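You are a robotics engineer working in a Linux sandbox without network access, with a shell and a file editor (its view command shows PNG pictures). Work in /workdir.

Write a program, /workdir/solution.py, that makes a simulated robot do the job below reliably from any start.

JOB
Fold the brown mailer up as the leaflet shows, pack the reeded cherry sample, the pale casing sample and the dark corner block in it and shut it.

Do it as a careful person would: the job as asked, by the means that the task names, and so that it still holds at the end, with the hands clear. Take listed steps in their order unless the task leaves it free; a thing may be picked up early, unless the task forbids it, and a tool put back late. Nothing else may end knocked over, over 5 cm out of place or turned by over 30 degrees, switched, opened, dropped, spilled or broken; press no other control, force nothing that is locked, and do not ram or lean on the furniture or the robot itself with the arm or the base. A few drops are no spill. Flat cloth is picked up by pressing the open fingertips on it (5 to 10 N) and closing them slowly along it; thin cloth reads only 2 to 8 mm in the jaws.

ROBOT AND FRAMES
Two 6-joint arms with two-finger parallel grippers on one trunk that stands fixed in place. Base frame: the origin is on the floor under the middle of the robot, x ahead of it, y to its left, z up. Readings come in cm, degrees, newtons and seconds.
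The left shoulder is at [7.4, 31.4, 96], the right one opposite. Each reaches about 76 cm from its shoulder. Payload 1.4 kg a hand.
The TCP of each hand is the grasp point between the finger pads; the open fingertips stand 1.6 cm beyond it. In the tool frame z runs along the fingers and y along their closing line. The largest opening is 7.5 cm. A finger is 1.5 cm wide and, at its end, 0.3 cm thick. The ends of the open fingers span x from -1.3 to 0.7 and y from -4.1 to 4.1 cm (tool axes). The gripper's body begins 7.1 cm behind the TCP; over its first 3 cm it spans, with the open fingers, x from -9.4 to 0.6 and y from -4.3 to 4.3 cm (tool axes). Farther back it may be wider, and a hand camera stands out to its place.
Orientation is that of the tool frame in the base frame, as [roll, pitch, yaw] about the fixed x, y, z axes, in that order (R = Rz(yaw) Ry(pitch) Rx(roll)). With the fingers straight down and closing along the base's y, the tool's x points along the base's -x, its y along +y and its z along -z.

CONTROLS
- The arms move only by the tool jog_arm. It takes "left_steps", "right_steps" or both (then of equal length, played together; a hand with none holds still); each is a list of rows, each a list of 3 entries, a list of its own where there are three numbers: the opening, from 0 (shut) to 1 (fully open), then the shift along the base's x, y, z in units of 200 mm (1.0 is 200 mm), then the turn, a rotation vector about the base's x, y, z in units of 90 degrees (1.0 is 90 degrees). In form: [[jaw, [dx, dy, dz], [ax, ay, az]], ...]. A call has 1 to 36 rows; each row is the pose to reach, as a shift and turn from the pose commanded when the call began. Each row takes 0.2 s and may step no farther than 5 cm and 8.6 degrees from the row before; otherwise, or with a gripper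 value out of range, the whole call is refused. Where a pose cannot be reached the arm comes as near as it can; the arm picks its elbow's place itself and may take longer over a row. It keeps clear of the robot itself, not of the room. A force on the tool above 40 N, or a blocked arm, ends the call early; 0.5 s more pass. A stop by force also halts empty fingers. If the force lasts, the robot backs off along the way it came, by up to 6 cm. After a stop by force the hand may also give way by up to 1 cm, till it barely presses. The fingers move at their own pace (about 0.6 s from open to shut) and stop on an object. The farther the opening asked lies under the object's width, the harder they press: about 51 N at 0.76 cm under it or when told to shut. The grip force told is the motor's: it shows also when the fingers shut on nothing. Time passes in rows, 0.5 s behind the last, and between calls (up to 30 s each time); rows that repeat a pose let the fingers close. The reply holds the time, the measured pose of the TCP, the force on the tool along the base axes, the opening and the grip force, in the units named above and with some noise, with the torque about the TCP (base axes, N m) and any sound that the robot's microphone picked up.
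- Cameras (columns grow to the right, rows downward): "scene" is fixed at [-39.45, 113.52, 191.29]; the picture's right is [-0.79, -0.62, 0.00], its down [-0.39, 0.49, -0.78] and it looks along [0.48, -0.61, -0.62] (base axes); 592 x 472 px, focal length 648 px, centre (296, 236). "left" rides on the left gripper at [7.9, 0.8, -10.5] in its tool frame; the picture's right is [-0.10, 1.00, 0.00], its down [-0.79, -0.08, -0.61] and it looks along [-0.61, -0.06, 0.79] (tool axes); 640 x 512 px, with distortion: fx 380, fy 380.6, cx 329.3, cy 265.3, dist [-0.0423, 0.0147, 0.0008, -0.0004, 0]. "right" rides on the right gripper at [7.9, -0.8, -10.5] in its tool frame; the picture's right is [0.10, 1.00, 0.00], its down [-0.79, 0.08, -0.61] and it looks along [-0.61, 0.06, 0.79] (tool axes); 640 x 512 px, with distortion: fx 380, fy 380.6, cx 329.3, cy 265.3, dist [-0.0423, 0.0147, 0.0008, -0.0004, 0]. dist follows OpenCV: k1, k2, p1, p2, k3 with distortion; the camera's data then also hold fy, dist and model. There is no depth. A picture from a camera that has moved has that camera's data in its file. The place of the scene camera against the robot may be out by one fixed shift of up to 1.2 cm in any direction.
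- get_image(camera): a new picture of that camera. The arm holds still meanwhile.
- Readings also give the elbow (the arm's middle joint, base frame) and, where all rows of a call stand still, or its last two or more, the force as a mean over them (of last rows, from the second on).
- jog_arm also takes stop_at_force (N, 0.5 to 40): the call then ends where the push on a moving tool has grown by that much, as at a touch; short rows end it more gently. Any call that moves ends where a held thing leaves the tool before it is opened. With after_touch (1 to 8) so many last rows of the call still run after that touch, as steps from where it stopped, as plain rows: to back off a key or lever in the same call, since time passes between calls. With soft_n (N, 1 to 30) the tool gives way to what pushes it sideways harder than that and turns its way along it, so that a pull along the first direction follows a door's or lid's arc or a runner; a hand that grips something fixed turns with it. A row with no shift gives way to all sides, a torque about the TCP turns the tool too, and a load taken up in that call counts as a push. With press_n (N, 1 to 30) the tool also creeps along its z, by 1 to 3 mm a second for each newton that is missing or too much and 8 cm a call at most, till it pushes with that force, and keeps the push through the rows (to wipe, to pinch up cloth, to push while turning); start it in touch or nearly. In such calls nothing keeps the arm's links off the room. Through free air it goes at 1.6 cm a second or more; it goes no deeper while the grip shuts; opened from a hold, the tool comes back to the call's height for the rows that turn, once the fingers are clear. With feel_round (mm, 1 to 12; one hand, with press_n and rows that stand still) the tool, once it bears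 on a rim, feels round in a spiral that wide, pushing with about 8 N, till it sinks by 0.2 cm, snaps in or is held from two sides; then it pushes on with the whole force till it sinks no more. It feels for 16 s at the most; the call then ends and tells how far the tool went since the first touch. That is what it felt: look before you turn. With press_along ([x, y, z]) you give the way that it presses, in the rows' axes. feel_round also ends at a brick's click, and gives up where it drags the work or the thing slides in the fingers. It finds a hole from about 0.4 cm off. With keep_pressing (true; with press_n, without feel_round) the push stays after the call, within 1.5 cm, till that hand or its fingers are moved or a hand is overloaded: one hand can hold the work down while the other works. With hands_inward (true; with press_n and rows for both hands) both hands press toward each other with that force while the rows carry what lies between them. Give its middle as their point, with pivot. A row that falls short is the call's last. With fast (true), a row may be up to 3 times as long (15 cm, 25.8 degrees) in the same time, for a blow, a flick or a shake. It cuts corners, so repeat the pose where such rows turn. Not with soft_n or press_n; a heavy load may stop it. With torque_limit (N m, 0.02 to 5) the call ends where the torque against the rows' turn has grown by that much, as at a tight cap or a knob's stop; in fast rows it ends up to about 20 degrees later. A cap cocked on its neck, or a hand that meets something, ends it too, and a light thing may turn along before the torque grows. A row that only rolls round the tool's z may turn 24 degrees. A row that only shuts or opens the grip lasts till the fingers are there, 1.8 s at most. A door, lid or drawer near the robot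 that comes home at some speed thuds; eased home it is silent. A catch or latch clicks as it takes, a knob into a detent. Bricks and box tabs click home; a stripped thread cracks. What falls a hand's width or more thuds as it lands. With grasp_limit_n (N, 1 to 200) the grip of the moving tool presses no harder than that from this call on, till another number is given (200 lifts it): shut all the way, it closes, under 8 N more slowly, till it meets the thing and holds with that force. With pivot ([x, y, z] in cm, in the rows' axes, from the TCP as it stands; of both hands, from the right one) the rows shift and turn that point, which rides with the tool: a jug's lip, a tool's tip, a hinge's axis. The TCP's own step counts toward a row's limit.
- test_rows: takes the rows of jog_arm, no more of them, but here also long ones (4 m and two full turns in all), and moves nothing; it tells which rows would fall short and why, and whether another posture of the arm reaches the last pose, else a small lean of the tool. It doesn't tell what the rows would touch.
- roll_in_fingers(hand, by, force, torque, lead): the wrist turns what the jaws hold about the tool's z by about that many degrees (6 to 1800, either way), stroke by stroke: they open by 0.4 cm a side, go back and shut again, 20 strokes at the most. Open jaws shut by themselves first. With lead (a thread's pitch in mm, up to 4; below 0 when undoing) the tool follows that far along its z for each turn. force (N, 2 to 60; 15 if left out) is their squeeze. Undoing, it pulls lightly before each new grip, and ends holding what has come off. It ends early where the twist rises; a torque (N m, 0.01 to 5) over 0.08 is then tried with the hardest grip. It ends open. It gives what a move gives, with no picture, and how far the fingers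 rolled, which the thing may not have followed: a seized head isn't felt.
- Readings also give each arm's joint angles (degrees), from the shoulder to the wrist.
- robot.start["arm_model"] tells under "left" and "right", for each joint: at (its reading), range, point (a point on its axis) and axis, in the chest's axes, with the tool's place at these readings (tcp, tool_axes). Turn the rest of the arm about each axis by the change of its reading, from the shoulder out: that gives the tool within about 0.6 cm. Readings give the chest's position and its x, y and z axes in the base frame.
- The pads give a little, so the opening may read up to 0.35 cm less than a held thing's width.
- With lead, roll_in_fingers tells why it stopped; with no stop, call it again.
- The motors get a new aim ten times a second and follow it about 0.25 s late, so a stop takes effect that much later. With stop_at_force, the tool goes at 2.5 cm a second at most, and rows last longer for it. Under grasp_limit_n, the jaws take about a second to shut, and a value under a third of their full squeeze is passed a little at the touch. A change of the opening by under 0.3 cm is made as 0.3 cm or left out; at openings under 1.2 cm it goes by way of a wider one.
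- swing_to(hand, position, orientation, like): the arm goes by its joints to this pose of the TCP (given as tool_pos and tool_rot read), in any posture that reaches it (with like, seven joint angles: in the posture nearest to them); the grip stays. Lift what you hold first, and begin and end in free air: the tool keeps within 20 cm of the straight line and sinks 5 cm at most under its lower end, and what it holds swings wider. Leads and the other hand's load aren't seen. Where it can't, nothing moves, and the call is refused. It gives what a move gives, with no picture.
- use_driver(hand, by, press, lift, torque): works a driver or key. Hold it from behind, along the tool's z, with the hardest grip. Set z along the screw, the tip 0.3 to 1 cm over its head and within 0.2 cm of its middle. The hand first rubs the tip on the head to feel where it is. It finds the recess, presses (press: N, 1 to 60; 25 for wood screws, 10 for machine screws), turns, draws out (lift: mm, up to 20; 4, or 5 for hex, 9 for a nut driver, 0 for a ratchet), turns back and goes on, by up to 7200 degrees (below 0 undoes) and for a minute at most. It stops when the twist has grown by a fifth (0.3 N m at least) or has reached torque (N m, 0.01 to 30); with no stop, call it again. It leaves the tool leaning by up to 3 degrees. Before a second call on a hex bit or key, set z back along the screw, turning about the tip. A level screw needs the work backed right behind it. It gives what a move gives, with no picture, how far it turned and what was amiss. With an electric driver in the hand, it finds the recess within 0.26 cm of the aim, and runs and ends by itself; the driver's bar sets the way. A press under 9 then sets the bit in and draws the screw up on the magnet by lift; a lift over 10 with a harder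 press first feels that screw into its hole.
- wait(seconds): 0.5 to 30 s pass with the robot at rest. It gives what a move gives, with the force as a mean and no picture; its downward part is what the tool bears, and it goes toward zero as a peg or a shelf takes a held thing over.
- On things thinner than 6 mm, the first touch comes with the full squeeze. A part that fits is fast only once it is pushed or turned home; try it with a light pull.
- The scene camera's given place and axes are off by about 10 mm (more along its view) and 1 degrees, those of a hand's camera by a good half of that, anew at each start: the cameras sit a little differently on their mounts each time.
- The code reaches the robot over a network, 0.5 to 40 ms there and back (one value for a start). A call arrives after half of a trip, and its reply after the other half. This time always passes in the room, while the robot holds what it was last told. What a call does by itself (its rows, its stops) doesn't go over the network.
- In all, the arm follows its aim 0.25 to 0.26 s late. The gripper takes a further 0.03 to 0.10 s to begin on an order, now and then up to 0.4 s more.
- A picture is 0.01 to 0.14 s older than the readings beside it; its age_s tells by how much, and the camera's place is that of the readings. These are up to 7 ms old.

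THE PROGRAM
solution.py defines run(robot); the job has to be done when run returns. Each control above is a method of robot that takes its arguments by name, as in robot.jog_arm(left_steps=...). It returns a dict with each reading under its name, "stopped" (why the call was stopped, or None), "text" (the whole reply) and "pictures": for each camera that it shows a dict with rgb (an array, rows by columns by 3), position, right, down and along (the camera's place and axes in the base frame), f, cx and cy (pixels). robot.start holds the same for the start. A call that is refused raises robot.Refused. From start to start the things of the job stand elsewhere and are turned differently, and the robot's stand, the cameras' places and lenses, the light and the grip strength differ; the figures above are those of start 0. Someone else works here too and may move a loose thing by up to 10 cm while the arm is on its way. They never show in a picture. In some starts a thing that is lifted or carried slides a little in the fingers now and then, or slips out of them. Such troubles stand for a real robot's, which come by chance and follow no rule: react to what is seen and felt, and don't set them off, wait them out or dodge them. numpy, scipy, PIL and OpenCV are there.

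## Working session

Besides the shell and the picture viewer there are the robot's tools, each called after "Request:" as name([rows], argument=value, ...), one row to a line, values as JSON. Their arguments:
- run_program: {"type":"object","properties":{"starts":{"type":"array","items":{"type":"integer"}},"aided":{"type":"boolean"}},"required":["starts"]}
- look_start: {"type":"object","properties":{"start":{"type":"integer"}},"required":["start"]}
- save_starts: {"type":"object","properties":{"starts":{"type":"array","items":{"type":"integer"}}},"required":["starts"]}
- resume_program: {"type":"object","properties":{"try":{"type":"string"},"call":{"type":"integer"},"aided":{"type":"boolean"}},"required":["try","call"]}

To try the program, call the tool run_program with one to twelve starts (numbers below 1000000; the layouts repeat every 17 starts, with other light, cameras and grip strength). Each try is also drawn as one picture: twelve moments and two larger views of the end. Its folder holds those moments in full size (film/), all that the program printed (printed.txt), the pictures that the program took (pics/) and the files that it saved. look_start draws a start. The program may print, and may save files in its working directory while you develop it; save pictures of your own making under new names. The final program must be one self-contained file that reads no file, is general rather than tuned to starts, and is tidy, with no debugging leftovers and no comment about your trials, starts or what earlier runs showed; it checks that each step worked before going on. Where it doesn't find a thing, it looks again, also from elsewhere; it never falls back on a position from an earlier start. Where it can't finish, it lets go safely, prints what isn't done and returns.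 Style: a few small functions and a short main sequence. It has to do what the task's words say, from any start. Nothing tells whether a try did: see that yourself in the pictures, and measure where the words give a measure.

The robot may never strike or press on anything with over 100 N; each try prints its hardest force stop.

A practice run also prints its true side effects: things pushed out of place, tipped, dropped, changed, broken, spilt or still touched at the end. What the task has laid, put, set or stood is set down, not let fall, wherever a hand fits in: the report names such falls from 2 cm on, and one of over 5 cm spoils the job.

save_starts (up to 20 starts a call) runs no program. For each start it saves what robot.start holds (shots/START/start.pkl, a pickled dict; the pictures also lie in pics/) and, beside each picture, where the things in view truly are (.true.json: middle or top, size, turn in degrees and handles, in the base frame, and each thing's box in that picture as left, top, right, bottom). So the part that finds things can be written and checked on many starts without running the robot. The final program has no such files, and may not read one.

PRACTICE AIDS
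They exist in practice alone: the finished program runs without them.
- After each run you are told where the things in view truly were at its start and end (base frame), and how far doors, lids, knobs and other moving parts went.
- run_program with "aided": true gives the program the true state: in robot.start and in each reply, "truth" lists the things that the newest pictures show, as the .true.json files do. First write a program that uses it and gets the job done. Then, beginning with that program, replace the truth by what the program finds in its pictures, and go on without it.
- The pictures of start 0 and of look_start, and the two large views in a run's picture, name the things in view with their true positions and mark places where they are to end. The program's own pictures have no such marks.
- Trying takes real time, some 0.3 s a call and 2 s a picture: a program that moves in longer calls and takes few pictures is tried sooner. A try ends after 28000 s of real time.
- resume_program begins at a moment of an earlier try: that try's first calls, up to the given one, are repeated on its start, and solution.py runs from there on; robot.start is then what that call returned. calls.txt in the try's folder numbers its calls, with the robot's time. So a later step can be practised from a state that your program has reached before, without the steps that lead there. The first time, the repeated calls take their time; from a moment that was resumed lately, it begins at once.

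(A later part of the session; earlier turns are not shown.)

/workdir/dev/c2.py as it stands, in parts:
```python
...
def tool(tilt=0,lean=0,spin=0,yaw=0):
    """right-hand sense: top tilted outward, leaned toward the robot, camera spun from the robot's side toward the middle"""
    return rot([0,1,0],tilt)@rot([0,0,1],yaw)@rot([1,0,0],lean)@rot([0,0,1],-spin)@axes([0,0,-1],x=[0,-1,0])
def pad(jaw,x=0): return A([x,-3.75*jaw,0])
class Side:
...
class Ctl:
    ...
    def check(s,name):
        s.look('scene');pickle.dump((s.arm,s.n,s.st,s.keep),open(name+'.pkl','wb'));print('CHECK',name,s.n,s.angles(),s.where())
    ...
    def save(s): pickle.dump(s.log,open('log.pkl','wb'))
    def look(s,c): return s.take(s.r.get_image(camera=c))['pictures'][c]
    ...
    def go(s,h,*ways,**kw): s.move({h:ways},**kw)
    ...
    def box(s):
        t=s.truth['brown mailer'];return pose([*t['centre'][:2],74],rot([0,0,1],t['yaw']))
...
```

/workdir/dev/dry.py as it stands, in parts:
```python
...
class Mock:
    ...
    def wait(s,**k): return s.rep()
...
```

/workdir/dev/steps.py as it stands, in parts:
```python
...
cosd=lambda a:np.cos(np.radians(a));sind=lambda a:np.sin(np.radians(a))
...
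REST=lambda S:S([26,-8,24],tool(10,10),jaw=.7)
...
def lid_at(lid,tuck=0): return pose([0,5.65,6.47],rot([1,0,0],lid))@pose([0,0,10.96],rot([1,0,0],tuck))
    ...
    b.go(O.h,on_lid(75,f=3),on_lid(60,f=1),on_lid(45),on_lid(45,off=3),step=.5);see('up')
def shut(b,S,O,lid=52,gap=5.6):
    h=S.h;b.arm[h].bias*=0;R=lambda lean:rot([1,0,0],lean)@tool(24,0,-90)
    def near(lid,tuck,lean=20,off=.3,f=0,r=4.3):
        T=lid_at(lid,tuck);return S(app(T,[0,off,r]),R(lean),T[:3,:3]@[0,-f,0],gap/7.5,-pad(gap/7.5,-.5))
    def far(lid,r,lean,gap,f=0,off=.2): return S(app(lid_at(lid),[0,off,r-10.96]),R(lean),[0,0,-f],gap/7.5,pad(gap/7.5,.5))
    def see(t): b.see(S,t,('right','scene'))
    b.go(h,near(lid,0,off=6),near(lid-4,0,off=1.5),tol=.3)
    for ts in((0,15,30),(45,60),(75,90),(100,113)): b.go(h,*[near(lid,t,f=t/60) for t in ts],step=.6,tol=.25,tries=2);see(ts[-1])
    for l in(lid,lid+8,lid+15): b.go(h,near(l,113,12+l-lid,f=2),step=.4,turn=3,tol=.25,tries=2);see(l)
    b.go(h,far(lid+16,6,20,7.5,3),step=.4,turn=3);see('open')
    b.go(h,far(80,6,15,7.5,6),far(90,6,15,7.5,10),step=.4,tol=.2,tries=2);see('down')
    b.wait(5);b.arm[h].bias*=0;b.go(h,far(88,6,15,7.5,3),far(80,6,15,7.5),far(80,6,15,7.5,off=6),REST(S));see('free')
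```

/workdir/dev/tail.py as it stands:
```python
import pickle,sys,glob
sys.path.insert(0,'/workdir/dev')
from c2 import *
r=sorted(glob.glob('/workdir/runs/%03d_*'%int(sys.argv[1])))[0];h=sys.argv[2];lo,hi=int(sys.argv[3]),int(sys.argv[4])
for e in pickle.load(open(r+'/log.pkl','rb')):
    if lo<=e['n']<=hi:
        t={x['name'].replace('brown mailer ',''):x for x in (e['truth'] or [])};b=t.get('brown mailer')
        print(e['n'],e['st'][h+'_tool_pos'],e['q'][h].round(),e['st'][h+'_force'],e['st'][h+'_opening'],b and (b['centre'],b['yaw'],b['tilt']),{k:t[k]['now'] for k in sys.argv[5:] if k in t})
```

Request:
resume_program(try="076_start16", call=436, aided=true)

```text
start 16: the program ran to its end; ended at 713 s after 79 calls; force stops 0; side effects: none; picture: runs/081_start16/film.png
truly, at the start (base frame, cm): brown mailer middle [41.6, -4.5, 74.1], turned -86.0 degrees; reeded cherry sample middle [33.2, 26.8, 74.9], turned 104.0 degrees; brown mailer inside top [42.0, -4.5, 74.3], turned -86.0 degrees; pale casing sample middle [57.8, 17.8, 74.9], turned -105.0 degrees; dark corner block middle [48.6, -40.5, 74.9], turned -137.0 degrees; brown mailer right front ear middle [33.8, -17.1, 74.1], turned to -0.0 degrees (shut 90.0, open 0.0); brown mailer right outer wall middle [42.5, -17.5, 74.1], turned to -0.0 degrees (shut 90.0, open 0.0); brown mailer right wall top middle [42.8, -20.9, 74.1], turned to 0.0 degrees (shut 90.0, open 0.0); brown mailer right inner wall middle [43.1, -24.4, 74.1], turned to 0.0 degrees (shut 90.0, open 0.0); brown mailer front wall middle [32.8, -5.2, 74.1], turned to 0.0 degrees (shut 90.0, open 0.0); brown mailer right back ear middle [51.1, -15.8, 74.1], turned to 0.0 degrees (shut 90.0, open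 0.0); brown mailer left front ear middle [32.0, 6.8, 74.1], turned to -0.0 degrees (shut 90.0, open 0.0); brown mailer left inner wall middle [40.1, 15.4, 74.1], turned to 0.0 degrees (shut 90.0, open 0.0); brown mailer left wall top middle [40.3, 11.9, 74.1], turned to 0.0 degrees (shut 90.0, open 0.0); brown mailer left outer wall middle [40.6, 8.5, 74.1], turned to -0.0 degrees (shut 90.0, open 0.0); brown mailer back wall middle [50.4, -3.8, 74.1], turned to -0.0 degrees (shut 90.0, open 0.0)
truly, at the end (base frame, cm): brown mailer middle [42.2, 0.3, 74.1], turned -89.0 degrees; reeded cherry sample middle [41.9, 0.6, 75.2], turned 92.0 degrees; brown mailer inside top [42.6, 0.3, 74.3], turned -89.0 degrees; pale casing sample middle [41.6, 6.0, 75.2], turned -89.0 degrees; dark corner block middle [42.3, -5.3, 75.2], turned -84.0 degrees; brown mailer left wall top middle [42.0, 9.8, 80.5], turned to 82.8 degrees (shut 90.0, open 0.0); brown mailer left lid wing middle [41.7, 8.7, 81.6], turned to 96.2 degrees (shut 90.0, open 0.0); brown mailer left inner wall middle [42.0, 9.4, 77.4], turned to 96.5 degrees (shut 90.0, open 0.0); brown mailer left outer wall middle [42.0, 10.1, 77.3], turned to 89.6 degrees (shut 90.0, open 0.0); brown mailer back wall middle [47.8, 0.4, 77.3], turned to 91.2 degrees (shut 90.0, open 0.0); brown mailer lid middle [43.2, 0.3, 83.5], turned to 54.9 degrees (shut 90.0, open 0.0); brown mailer front wall middle [36.6, 0.1, 77.3], turned to 89.6 degrees (shut 90.0, open 0.0); brown mailer tuck flap middle [36.3, 0.1, 88.1], turned to -0.4 degrees (shut 90.0, open 0.0); brown mailer right lid wing middle [42.1, -8.2, 81.6], turned to 95.1 degrees (shut 90.0, open 0.0); brown mailer right inner wall middle [42.5, -8.9, 77.4],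 turned to 94.7 degrees (shut 90.0, open 0.0); brown mailer right wall top middle [42.5, -9.2, 80.5], turned to 84.6 degrees (shut 90.0, open 0.0)
truly, parts that move: brown mailer right front ear turns from 90 (shut) to 0 (open) degrees: -0 at the start, -0 to -0 on the way, -0 at the end; brown mailer right outer wall turns from 90 (shut) to 0 (open) degrees: -0 at the start, -0 to 89.6 on the way, 89.6 at the end; brown mailer right wall top turns from 90 (shut) to 0 (open) degrees: 0 at the start, 0 to 84.6 on the way, 84.6 at the end; brown mailer right inner wall turns from 90 (shut) to 0 (open) degrees: 0 at the start, 0 to 94.9 on the way, 94.7 at the end; brown mailer front wall turns from 90 (shut) to 0 (open) degrees: 0 at the start, 0 to 89.7 on the way, 89.6 at the end; brown mailer right back ear turns from 90 (shut) to 0 (open) degrees: 0 at the start, 0 to 0 on the way, 0 at the end; brown mailer left front ear turns from 90 (shut) to 0 (open) degrees: -0 at the start, -0 to 89.5 on the way, 89.5 at the end; brown mailer left inner wall turns from 90 (shut) to 0 (open) degrees: 0 at the start, 0 to 96.7 on the way, 96.5 at the end
#448 pinch r [ 3.5 -2.5 10.2] e [ 0.  -0.1 -0.2] F [1 1 5] l=63 box[43.4, 0.3, 74.1] y-89 t0
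#448  l [1.  1.9 8.4] e [-0.   0.6 -0.4] F [0 3 6] l=63 box[43.4, 0.3, 74.1] y-89 t0
#452 open r [ 3.5 -2.2 10.5] e [-0.   0.1 -0.1] F [ 0 -1 -1] l=68 box[43.3, 0.3, 74.1] y-89 t0
#452  l [1.2 1.6 8.1] e [ 0.2  0.4 -0.7] F [0 2 4] l=68 box[43.3, 0.3, 74.1] y-89 t0
  near right 1.13 [ 36. -21. 168. -29.  79. -72.]
#456 left r [ 16.  -10.2  19.6] e [ 0.  -0.2 -0.4] F [-1 -3 -2] l=68 box[43.3, 0.2, 74.1] y-89 t0
#456  l [1.2 1.6 8.1] e [ 0.2  0.4 -0.7] F [1 2 4] l=68 box[43.3, 0.2, 74.1] y-89 t0
#463 down r [ 16.  -10.1  19.7] e [ 0.  -0.1 -0.3] F [ 0 -3 -2] l=88 box[43.0, 0.2, 74.1] y-89 t0
#463  l [1.3 0.7 6.2] e [ 0.3  0.  -0.7] F [ 3 -1  7] l=88 box[43.0, 0.2, 74.1] y-89 t0
#467 up r [ 16.  -10.1  19.7] e [-0.  -0.1 -0.3] F [ 0 -2 -2] l=55 box[43.0, 0.2, 74.1] y-89 t0
#467  l [ 1.   4.4 12.3] e [ 0.  -0.  -0.1] F [ 0 -6  0] l=55 box[43.0, 0.2, 74.1] y-89 t0
CHECK lid 470 l=54 box[43.0, 0.2, 74.1] y-89 t0
#475 30 r [ 0.  -7.2 14. ] e [ 0.  -0.  -0.1] F [1 0 3] l=60 box[43.0, 0.2, 74.1] y-89 t0
#478 60 r [ 0.1 -7.1 11.8] e [ 0.1 -0.  -0.1] F [ 1 -1  2] l=68 box[43.0, 0.2, 74.1] y-89 t0
#483 90 r [-0.1 -5.6 10.1] e [-0.1  0.3  0.1] F [-1  2  2] l=73 box[43.0, 0.2, 74.1] y-89 t0
#488 113 r [-0.3 -3.9  9.3] e [-0.3  0.4  0.2] F [ 1 -1  2] l=74 box[43.1, 0.3, 74.1] y-89 t0
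#493 52 r [-0.1 -4.1  9.2] e [-0.1  0.3  0.1] F [-2  3  0] l=75 box[43.1, 0.2, 74.1] y-89 t0
#497 60 r [-0.2 -4.5  7.8] e [-0.2  0.1  0.1] F [-1  2  3] l=83 box[43.1, 0.2, 74.1] y-89 t0
#502 67 r [-0.1 -4.6  6.8] e [-0.1  0.2  0.3] F [ 2 -2  7] l=88 box[43.1, 0.2, 74.1] y-89 t0
#505 open r [-0.2 -0.5  8.8] e [-0.2 -0.7  0. ] F [ 3 -3  7] l=88 box[42.1, 0.3, 76.0] y-89 t19
#510 down r [-0.2 -0.7  7.4] e [-0.2 -0.3  0.8] F [ 3 -1 28] l=88 box[42.2, 0.3, 75.7] y-89 t16
#514 free r [25.9 -8.  23.8] e [-0.1  0.  -0.2] F [ 0 -5 -3] l=55 box[42.2, 0.3, 74.1] y-89 t0
CHECK in 515 l=55 box[42.2, 0.3, 74.1] y-89 t0
```

```bash
cd /workdir; python dev/tail.py 81 right 470 490 lid "tuck flap" | cut -c1-200; ls runs/081_start16/pics | grep png | tr '\n' ' '; python dev/mont.py 81 3 0.8 528-545
```

```text
470 [31.91, -16.28, 96.44] [ 25. -27. 138.  26.  73. -49.] [-1.0, -0.1, -1.2] 5.3 ([43.0, 0.2, 74.1], -89.0, 0) {'lid': 54.5, 'tuck flap': -0.4}
471 [39.48, 0.99, 95.27] [ 45.  17.  97.  32.  86. -47.] [5.3, 4.0, 1.6] 5.61 ([43.0, 0.2, 74.1], -89.0, 0) {'lid': 54.5, 'tuck flap': -0.4}
472 [39.47, 0.99, 95.66] [ 46.  16.  97.  32.  87. -47.] [2.5, 1.5, 0.7] 5.61 ([43.0, 0.2, 74.1], -89.0, 0) {'lid': 54.5, 'tuck flap': -0.4}
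473 [36.98, 1.06, 91.89] [ 48.  15. 108.  22.  88. -44.] [0.5, -0.6, 3.3] 5.61 ([43.0, 0.2, 74.1], -89.0, 0) {'lid': 59.9, 'tuck flap': -0.4}
474 [36.98, 1.06, 91.89] [ 48.  15. 108.  22.  88. -44.] [0.5, -0.6, 3.3] 5.61 ([43.0, 0.2, 74.1], -89.0, 0) {'lid': 59.9, 'tuck flap': -0.4}
475 [36.98, 1.06, 91.89] [ 48.  15. 108.  22.  88. -44.] [0.5, -0.6, 3.3] 5.61 ([43.0, 0.2, 74.1], -89.0, 0) {'lid': 59.9, 'tuck flap': -0.4}
476 [37.12, 1.05, 89.64] [ 48.  17. 111.  18.  88. -44.] [-0.5, -1.1, 1.8] 5.61 ([43.0, 0.2, 74.1], -89.0, 0) {'lid': 67.7, 'tuck flap': -0.1}
477 [37.12, 1.05, 89.64] [ 48.  17. 111.  18.  88. -44.] [-0.5, -1.1, 1.8] 5.61 ([43.0, 0.2, 74.1], -89.0, 0) {'lid': 67.7, 'tuck flap': -0.1}
478 [37.12, 1.05, 89.64] [ 48.  17. 111.  18.  88. -44.] [-0.5, -1.1, 1.8] 5.61 ([43.0, 0.2, 74.1], -89.0, 0) {'lid': 67.7, 'tuck flap': -0.1}
479 [38.83, 1.18, 88.09] [ 47.  20. 111.  13.  88. -46.] [-1.1, -0.7, 1.9] 5.61 ([43.0, 0.2, 74.1], -89.0, 0) {'lid': 72.0, 'tuck flap': -0.1}
480 [38.79, 1.21, 88.06] [ 47.  20. 111.  13.  88. -46.] [-0.6, 0.7, 1.2] 5.61 ([43.0, 0.2, 74.1], -89.0, 0) {'lid': 72.0, 'tuck flap': -0.1}
481 [38.65, 1.2, 87.97] [ 47.  20. 111.  13.  88. -46.] [2.1, 1.2, 1.8] 5.61 ([43.0, 0.2, 74.1], -89.0, 0) {'lid': 72.7, 'tuck flap': -0.1}
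482 [38.65, 1.2, 87.97] [ 47.  20. 111.  13.  88. -46.] [2.1, 1.2, 1.8] 5.61 ([43.0, 0.2, 74.1], -89.0, 0) {'lid': 72.7, 'tuck flap': -0.1}
483 [38.65, 1.2, 87.97] [ 47.  20. 111.  13.  88. -46.] [2.1, 1.2, 1.8] 5.61 ([43.0, 0.2, 74.1], -89.0, 0) {'lid': 72.7, 'tuck flap': -0.1}
484 [40.51, 1.24, 87.56] [ 45.  23. 109.  12.  87. -47.] [-2.9, -1.3, 0.8] 5.61 ([43.1, 0.3, 74.1], -89.0, 0) {'lid': 72.3, 'tuck flap': -0.1}
485 [40.45, 1.31, 87.43] [ 45.  23. 109.  12.  87. -47.] [-1.8, -1.4, 1.9] 5.61 ([43.1, 0.3, 74.1], -89.0, 0) {'lid': 72.8, 'tuck flap': -0.1}
486 [40.3, 1.42, 87.24] [ 45.  23. 109.  12.  87. -47.] [-0.8, -1.2, 1.5] 5.61 ([43.1, 0.3, 74.1], -89.0, 0) {'lid': 73.7, 'tuck flap': -0.1}
487 [40.3, 1.42, 87.24] [ 45.  23. 109.  12.  87. -47.] [-0.8, -1.2, 1.5] 5.61 ([43.1, 0.3, 74.1], -89.0, 0) {'lid': 73.7, 'tuck flap': -0.1}
488 [40.3, 1.42, 87.24] [ 45.  23. 109.  12.  87. -47.] [-0.8, -1.2, 1.5] 5.61 ([43.1, 0.3, 74.1], -89.0, 0) {'lid': 73.7, 'tuck flap': -0.1}
489 [40.89, 1.23, 86.74] [ 42.  27. 100.  22.  81. -47.] [-2.6, -1.7, 1.2] 5.61 ([43.1, 0.3, 74.1], -89.0, 0) {'lid': 73.8, 'tuck flap': -0.1}
490 [40.74, 1.21, 86.59] [ 42.  27. 100.  22.  81. -47.] [-4.0, -2.5, 0.8] 5.61 ([43.1, 0.3, 74.1], -89.0, 0) {'lid': 74.6, 'tuck flap': -0.1}
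497_scene.png 498_scene.png 502_scene.png 507_left.png 508_right.png 509_scene.png 511_left.png 512_right.png 513_scene.png 515_left.png 516_right.png 517_scene.png 522_left.png 523_right.png 524_scene.png 526_left.png 527_right.png 528_scene.png 531_scene.png 535_right.png 536_scene.png 538_right.png 539_scene.png 543_right.png 544_scene.png 548_right.png 549_scene.png 553_right.png 554_scene.png 557_right.png 558_scene.png 562_right.png 563_scene.png 565_right.png 566_scene.png 570_right.png 571_scene.png 574_right.png 575_scene.png 576_scene.png 8
```

View /workdir/tmp/m.png

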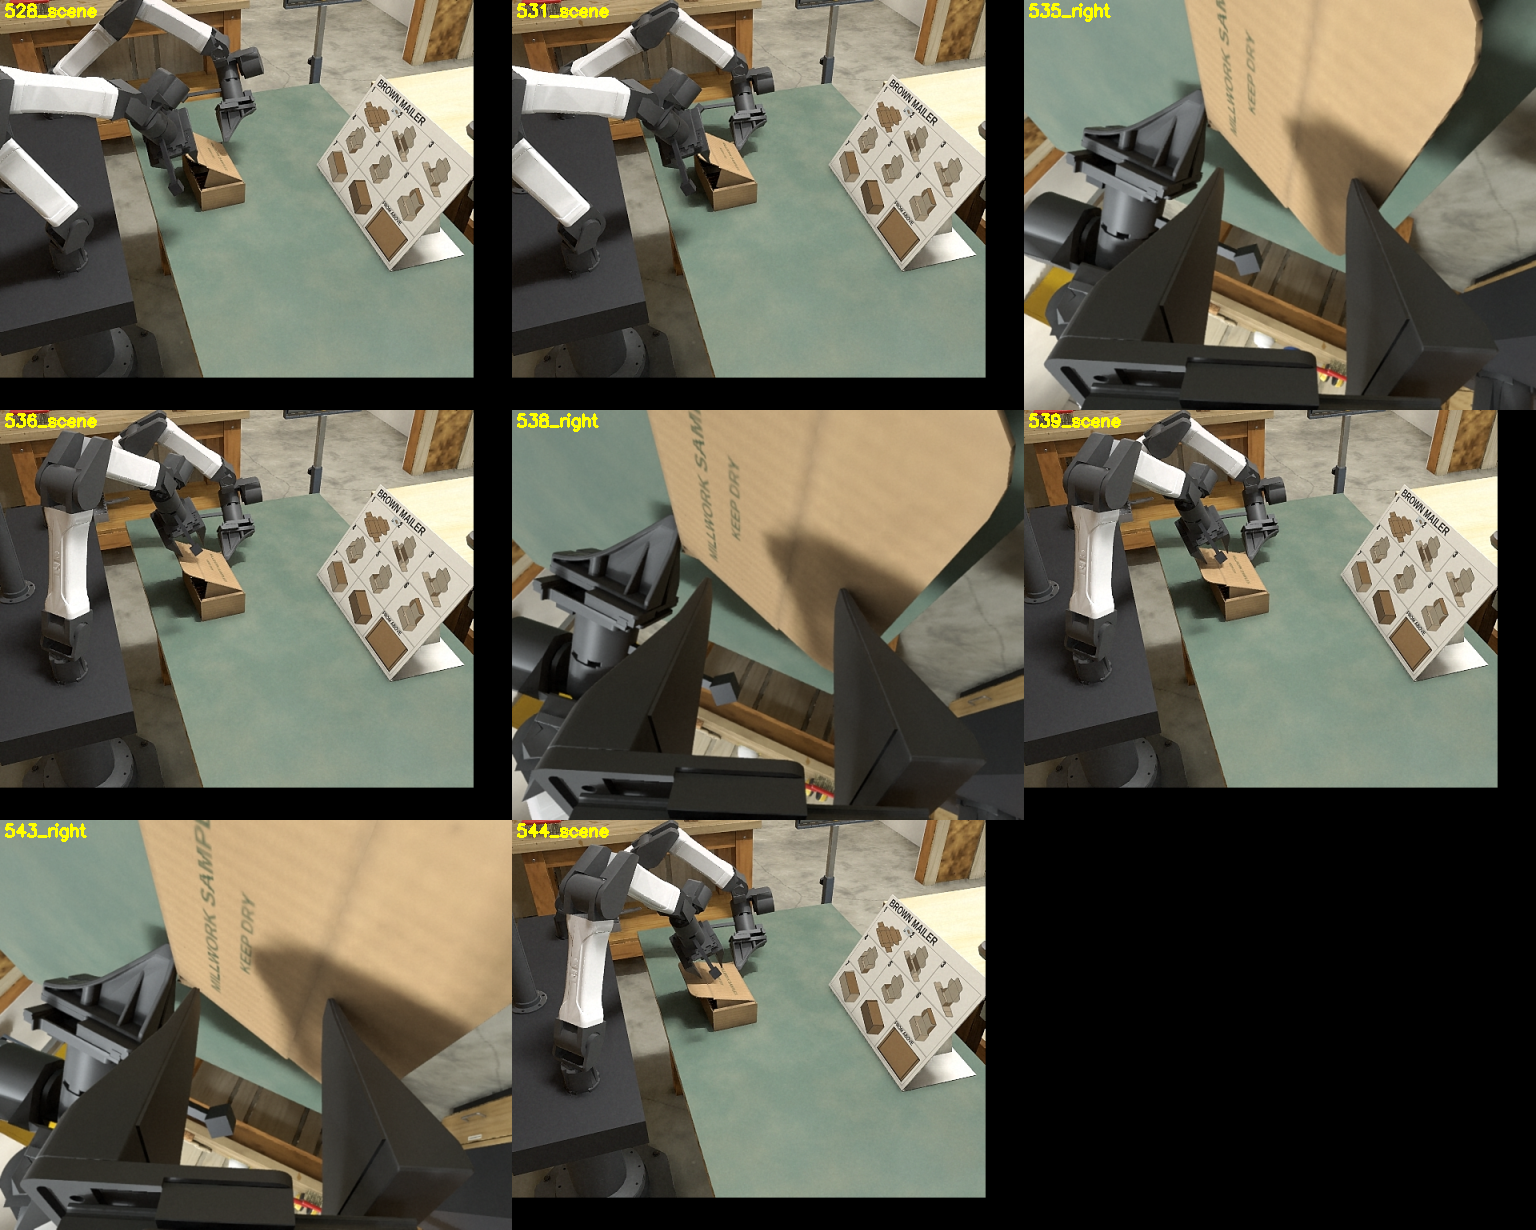

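```bash
cd /workdir; python - <<'E'
s=open('dev/steps.py').read()
s=s[:s.index('def shut(b,S,O,lid=52')]+'''def shut(b,S,O):
    h=S.h;b.arm[h].bias*=0;R=lambda lean:rot([1,0,0],lean)@tool(30,0,-90)
    def near(lid,tuck,gap=None,off=.3,r=4.2):
        T=lid_at(lid,tuck);p=app(T,[0,off,r]);lean=np.interp(lid,[20,52,67],[4,12,27])
        gap=gap or (.2-app(inv(lid_at(lid)),p)[1])/cosd(lid-lean)
        return S(p,R(lean),T[:3,:3]@[0,-(tuck-57)/30,0],gap/7.5,-pad(gap/7.5,-.5))
    def far(lid,r,lean,gap,f=0,off=.2): return S(app(lid_at(lid),[0,off,r-10.96]),R(lean),[0,0,-f],gap/7.5,pad(gap/7.5,.5))
    def see(t): b.see(S,f"{t} {b.st[h+'_opening']}",('right','scene'))
    b.go(h,near(0,57,6,4),near(0,57,6,1.2),tol=.3)
    b.go(h,*[near(t/20-3,t,6) for t in(60,75,90,102,112)],step=.6,tol=.25,tries=2);see('tuck')
    b.go(h,*[near(3,112)]*3)
    for ls in((10,20,30),(40,50),(58,),(66,)): b.go(h,*[near(l,112) for l in ls],step=.5,turn=3,tol=.25,tries=2);see(ls[-1])
    b.go(h,far(68,6,20,7.5,3),step=.4,turn=3);see('open')
    b.go(h,far(80,6,15,7.5,6),far(90,6,15,7.5,10),step=.4,tol=.2,tries=2);see('down')
    b.wait(8);b.arm[h].bias*=0;b.go(h,far(88,6,15,7.5,3),far(80,6,15,7.5),far(80,6,15,7.5,off=6),REST(S));see('free')
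'''
open('dev/steps.py','w').write(s)
E
cat > solution.py <<'E'
import sys; sys.path.insert(0,'/workdir/dev')
from steps import *
def run(robot):
    b=Ctl(robot,resume='077_start16/creased')
    b.only='lid$|tuck'
    try:
        b.look('scene');L,R=[Side(h,b.box()) for h in H]
        b.go('right',R([11,1,24],tool(35,10,-90),jaw=.8));shut(b,R,L);b.check('in')
    except Trouble as e: print('TROUBLE',e)
    b.save()
E
python dev/dry.py 077_start16/creased | tail -20
```

```text
  near right 0.15 [ 32.  53.  25.  77.  67. -55.]
dry done
```

Request:
resume_program(try="077_start16", call=468, aided=true)

```text
start 16: the program ran to its end; ended at 696 s after 28 calls; force stops 0; side effects: sample box lid is still touched; sample box flap is still touched; picture: runs/082_start16/film.png
truly, at the start (base frame, cm): brown mailer middle [41.6, -4.5, 74.1], turned -86.0 degrees; reeded cherry sample middle [33.2, 26.8, 74.9], turned 104.0 degrees; brown mailer inside top [42.0, -4.5, 74.3], turned -86.0 degrees; pale casing sample middle [57.8, 17.8, 74.9], turned -105.0 degrees; dark corner block middle [48.6, -40.5, 74.9], turned -137.0 degrees; brown mailer right front ear middle [33.8, -17.1, 74.1], turned to -0.0 degrees (shut 90.0, open 0.0); brown mailer right outer wall middle [42.5, -17.5, 74.1], turned to -0.0 degrees (shut 90.0, open 0.0); brown mailer right wall top middle [42.8, -20.9, 74.1], turned to 0.0 degrees (shut 90.0, open 0.0); brown mailer right inner wall middle [43.1, -24.4, 74.1], turned to 0.0 degrees (shut 90.0, open 0.0); brown mailer front wall middle [32.8, -5.2, 74.1], turned to 0.0 degrees (shut 90.0, open 0.0); brown mailer right back ear middle [51.1, -15.8, 74.1], turned to 0.0 degrees (shut 90.0, open 0.0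); brown mailer left front ear middle [32.0, 6.8, 74.1], turned to -0.0 degrees (shut 90.0, open 0.0); brown mailer left inner wall middle [40.1, 15.4, 74.1], turned to 0.0 degrees (shut 90.0, open 0.0); brown mailer left wall top middle [40.3, 11.9, 74.1], turned to 0.0 degrees (shut 90.0, open 0.0); brown mailer left outer wall middle [40.6, 8.5, 74.1], turned to -0.0 degrees (shut 90.0, open 0.0); brown mailer back wall middle [50.4, -3.8, 74.1], turned to -0.0 degrees (shut 90.0, open 0.0)
truly, at the end (base frame, cm): brown mailer middle [42.4, 0.6, 74.1], turned -87.0 degrees; reeded cherry sample middle [42.3, 0.9, 75.2], turned 93.0 degrees; brown mailer inside top [42.8, 0.6, 74.3], turned -87.0 degrees; pale casing sample middle [42.0, 6.3, 75.2], turned -87.0 degrees; dark corner block middle [43.0, -5.0, 75.2], turned -82.0 degrees; brown mailer lid middle [45.4, 0.8, 85.4], turned to 25.5 degrees (shut 90.0, open 0.0); brown mailer tuck flap middle [40.2, 0.5, 89.6], turned to 75.8 degrees (shut 90.0, open 0.0); brown mailer left lid wing middle [42.9, 9.1, 84.3], turned to 95.7 degrees (shut 90.0, open 0.0); brown mailer left wall top middle [41.9, 10.1, 80.5], turned to 82.8 degrees (shut 90.0, open 0.0); brown mailer back wall middle [48.0, 0.9, 77.3], turned to 91.2 degrees (shut 90.0, open 0.0); brown mailer left inner wall middle [41.9, 9.7, 77.4], turned to 96.5 degrees (shut 90.0, open 0.0); brown mailer right lid wing middle [43.8, -7.8, 84.3], turned to 95.8 degrees (shut 90.0, open 0.0); brown mailer left outer wall middle [41.9, 10.5, 77.3], turned to 89.6 degrees (shut 90.0, open 0.0); brown mailer front wall middle [36.7, 0.3, 77.3], turned to 89.6 degrees (shut 90.0, open 0.0); brown mailer right wall top middle [42.9, -8.9, 80.5], turned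 to 84.6 degrees (shut 90.0, open 0.0); brown mailer left front ear middle [38.7, 10.0, 77.2], turned to 89.5 degrees (shut 90.0, open 0.0)
truly, parts that move: brown mailer right front ear turns from 90 (shut) to 0 (open) degrees: -0 at the start, -0 to -0 on the way, -0 at the end; brown mailer right outer wall turns from 90 (shut) to 0 (open) degrees: -0 at the start, -0 to -0 on the way, -0 at the end; brown mailer right wall top turns from 90 (shut) to 0 (open) degrees: 0 at the start, 0 to 84.6 on the way, 84.6 at the end; brown mailer right inner wall turns from 90 (shut) to 0 (open) degrees: 0 at the start, 0 to 94.7 on the way, 94.7 at the end; brown mailer front wall turns from 90 (shut) to 0 (open) degrees: 0 at the start, 0 to 89.6 on the way, 89.6 at the end; brown mailer right back ear turns from 90 (shut) to 0 (open) degrees: 0 at the start, 0 to 89.5 on the way, 89.5 at the end; brown mailer left front ear turns from 90 (shut) to 0 (open) degrees: -0 at the start, -0 to 89.5 on the way, 89.5 at the end; brown mailer left inner wall turns from 90 (shut) to 0 (open) degrees: 0 at the start, 0 to 96.6 on the way, 96.5 at the end
  near right 0.15 [ 32.  53.  25.  77.  67. -55.]
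#474 tuck 5.98 r [ 0.1  1.1 16.1] e [ 0.1 -0.1  0.2] F [-1  2  4] l=4 tf=104 box[43.5, 0.3, 74.1] y-87 t0
#480 30 4.52 r [-0.2 -1.5 13.3] e [-0.2  1.1  0.6] F [ 2 -2  3] l=17 tf=118 box[43.5, 0.3, 74.1] y-87 t0
#485 50 5.24 r [-0.6 -2.5 10.6] e [-0.6  1.8  1.2] F [0 3 7] l=24 tf=121 box[43.5, 0.3, 74.1] y-87 t0
#490 58 5.44 r [-0.7 -3.4  9.3] e [-0.7  1.2  1.3] F [2 0 7] l=28 tf=118 box[42.8, 0.5, 74.1] y-88 t0
#495 66 5.44 r [-0.7 -3.8  7.9] e [-0.7  1.   1.2] F [-1  2  8] l=37 tf=119 box[42.8, 0.5, 74.1] y-88 t0
TROUBLE call 496: stopped in row 3 (right hand): the arm was blocked (hand on something outside); the commanded pose is now the measured one
```

```bash
cd /workdir; python dev/tail.py 82 right 470 496 lid "tuck flap" | cut -c1-200 | awk 'NR%2'; python dev/mont.py 82 4 0.7 534-560
```

```text
470 [44.18, -11.07, 100.22] [ 20.  14.  88.  51.  62. -60.] [-5.9, -1.3, -2.7] 5.98 ([43.5, 0.3, 74.1], -88.0, 0) {'lid': -1.2, 'tuck flap': 56.9}
472 [46.97, 0.88, 93.0] [ 34.  39.  66.  51.  68. -53.] [1.8, 0.7, 3.8] 5.98 ([43.5, 0.3, 74.1], -87.0, 0) {'lid': 4.2, 'tuck flap': 104.3}
474 [46.97, 0.88, 93.0] [ 34.  39.  66.  51.  68. -53.] [1.8, 0.7, 3.8] 5.98 ([43.5, 0.3, 74.1], -87.0, 0) {'lid': 4.2, 'tuck flap': 104.3}
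476 [43.97, 1.05, 91.26] [ 37.  28.  89.  32.  71. -51.] [4.3, 1.5, 2.8] 4.49 ([43.5, 0.3, 74.1], -87.0, 0) {'lid': 13.3, 'tuck flap': 116.2}
478 [43.5, 1.1, 90.51] [ 37.  28.  90.  31.  71. -50.] [-1.7, -2.3, 3.4] 4.52 ([43.5, 0.3, 74.1], -87.0, 0) {'lid': 16.6, 'tuck flap': 118.1}
480 [43.5, 1.1, 90.51] [ 37.  28.  90.  31.  71. -50.] [-1.7, -2.3, 3.4] 4.52 ([43.5, 0.3, 74.1], -87.0, 0) {'lid': 16.6, 'tuck flap': 118.1}
482 [42.69, 1.45, 88.45] [ 40.  25. 103.  16.  76. -50.] [1.0, -2.0, 5.8] 5.24 ([43.5, 0.3, 74.1], -87.0, 0) {'lid': 22.5, 'tuck flap': 120.7}
484 [42.56, 1.47, 88.29] [ 40.  25. 103.  16.  76. -50.] [3.1, -0.3, 7.0] 5.24 ([43.5, 0.3, 74.1], -87.0, 0) {'lid': 23.6, 'tuck flap': 120.7}
486 [41.6, 1.54, 87.57] [ 42.  22. 112.   5.  79. -50.] [3.9, 1.5, 5.3] 5.41 ([42.8, 0.4, 74.1], -88.0, 0) {'lid': 26.8, 'tuck flap': 118.1}
488 [41.44, 1.59, 87.26] [ 42.  22. 112.   6.  79. -50.] [0.4, -1.6, 7.0] 5.44 ([42.8, 0.5, 74.1], -88.0, 0) {'lid': 27.7, 'tuck flap': 118.3}
490 [41.44, 1.59, 87.26] [ 42.  22. 112.   6.  79. -50.] [0.4, -1.6, 7.0] 5.44 ([42.8, 0.5, 74.1], -88.0, 0) {'lid': 27.7, 'tuck flap': 118.3}
492 [40.66, 1.59, 86.3] [ 45.  21. 121.  -9.  85. -50.] [1.7, 0.0, 8.0] 5.44 ([42.8, 0.5, 74.1], -88.0, 0) {'lid': 36.6, 'tuck flap': 119.3}
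494 [40.61, 1.51, 86.17] [ 45.  21. 121.  -8.  85. -51.] [1.6, 0.6, 7.8] 5.44 ([42.8, 0.5, 74.1], -88.0, 0) {'lid': 36.9, 'tuck flap': 119.3}
496 [40.87, 1.75, 86.26] [ 44.  22. 117.  -3.  83. -50.] [1.7, 0.4, 0.7] 7.51 ([42.4, 0.6, 74.1], -87.0, 0) {'lid': 25.5, 'tuck flap': 75.8}
10
```

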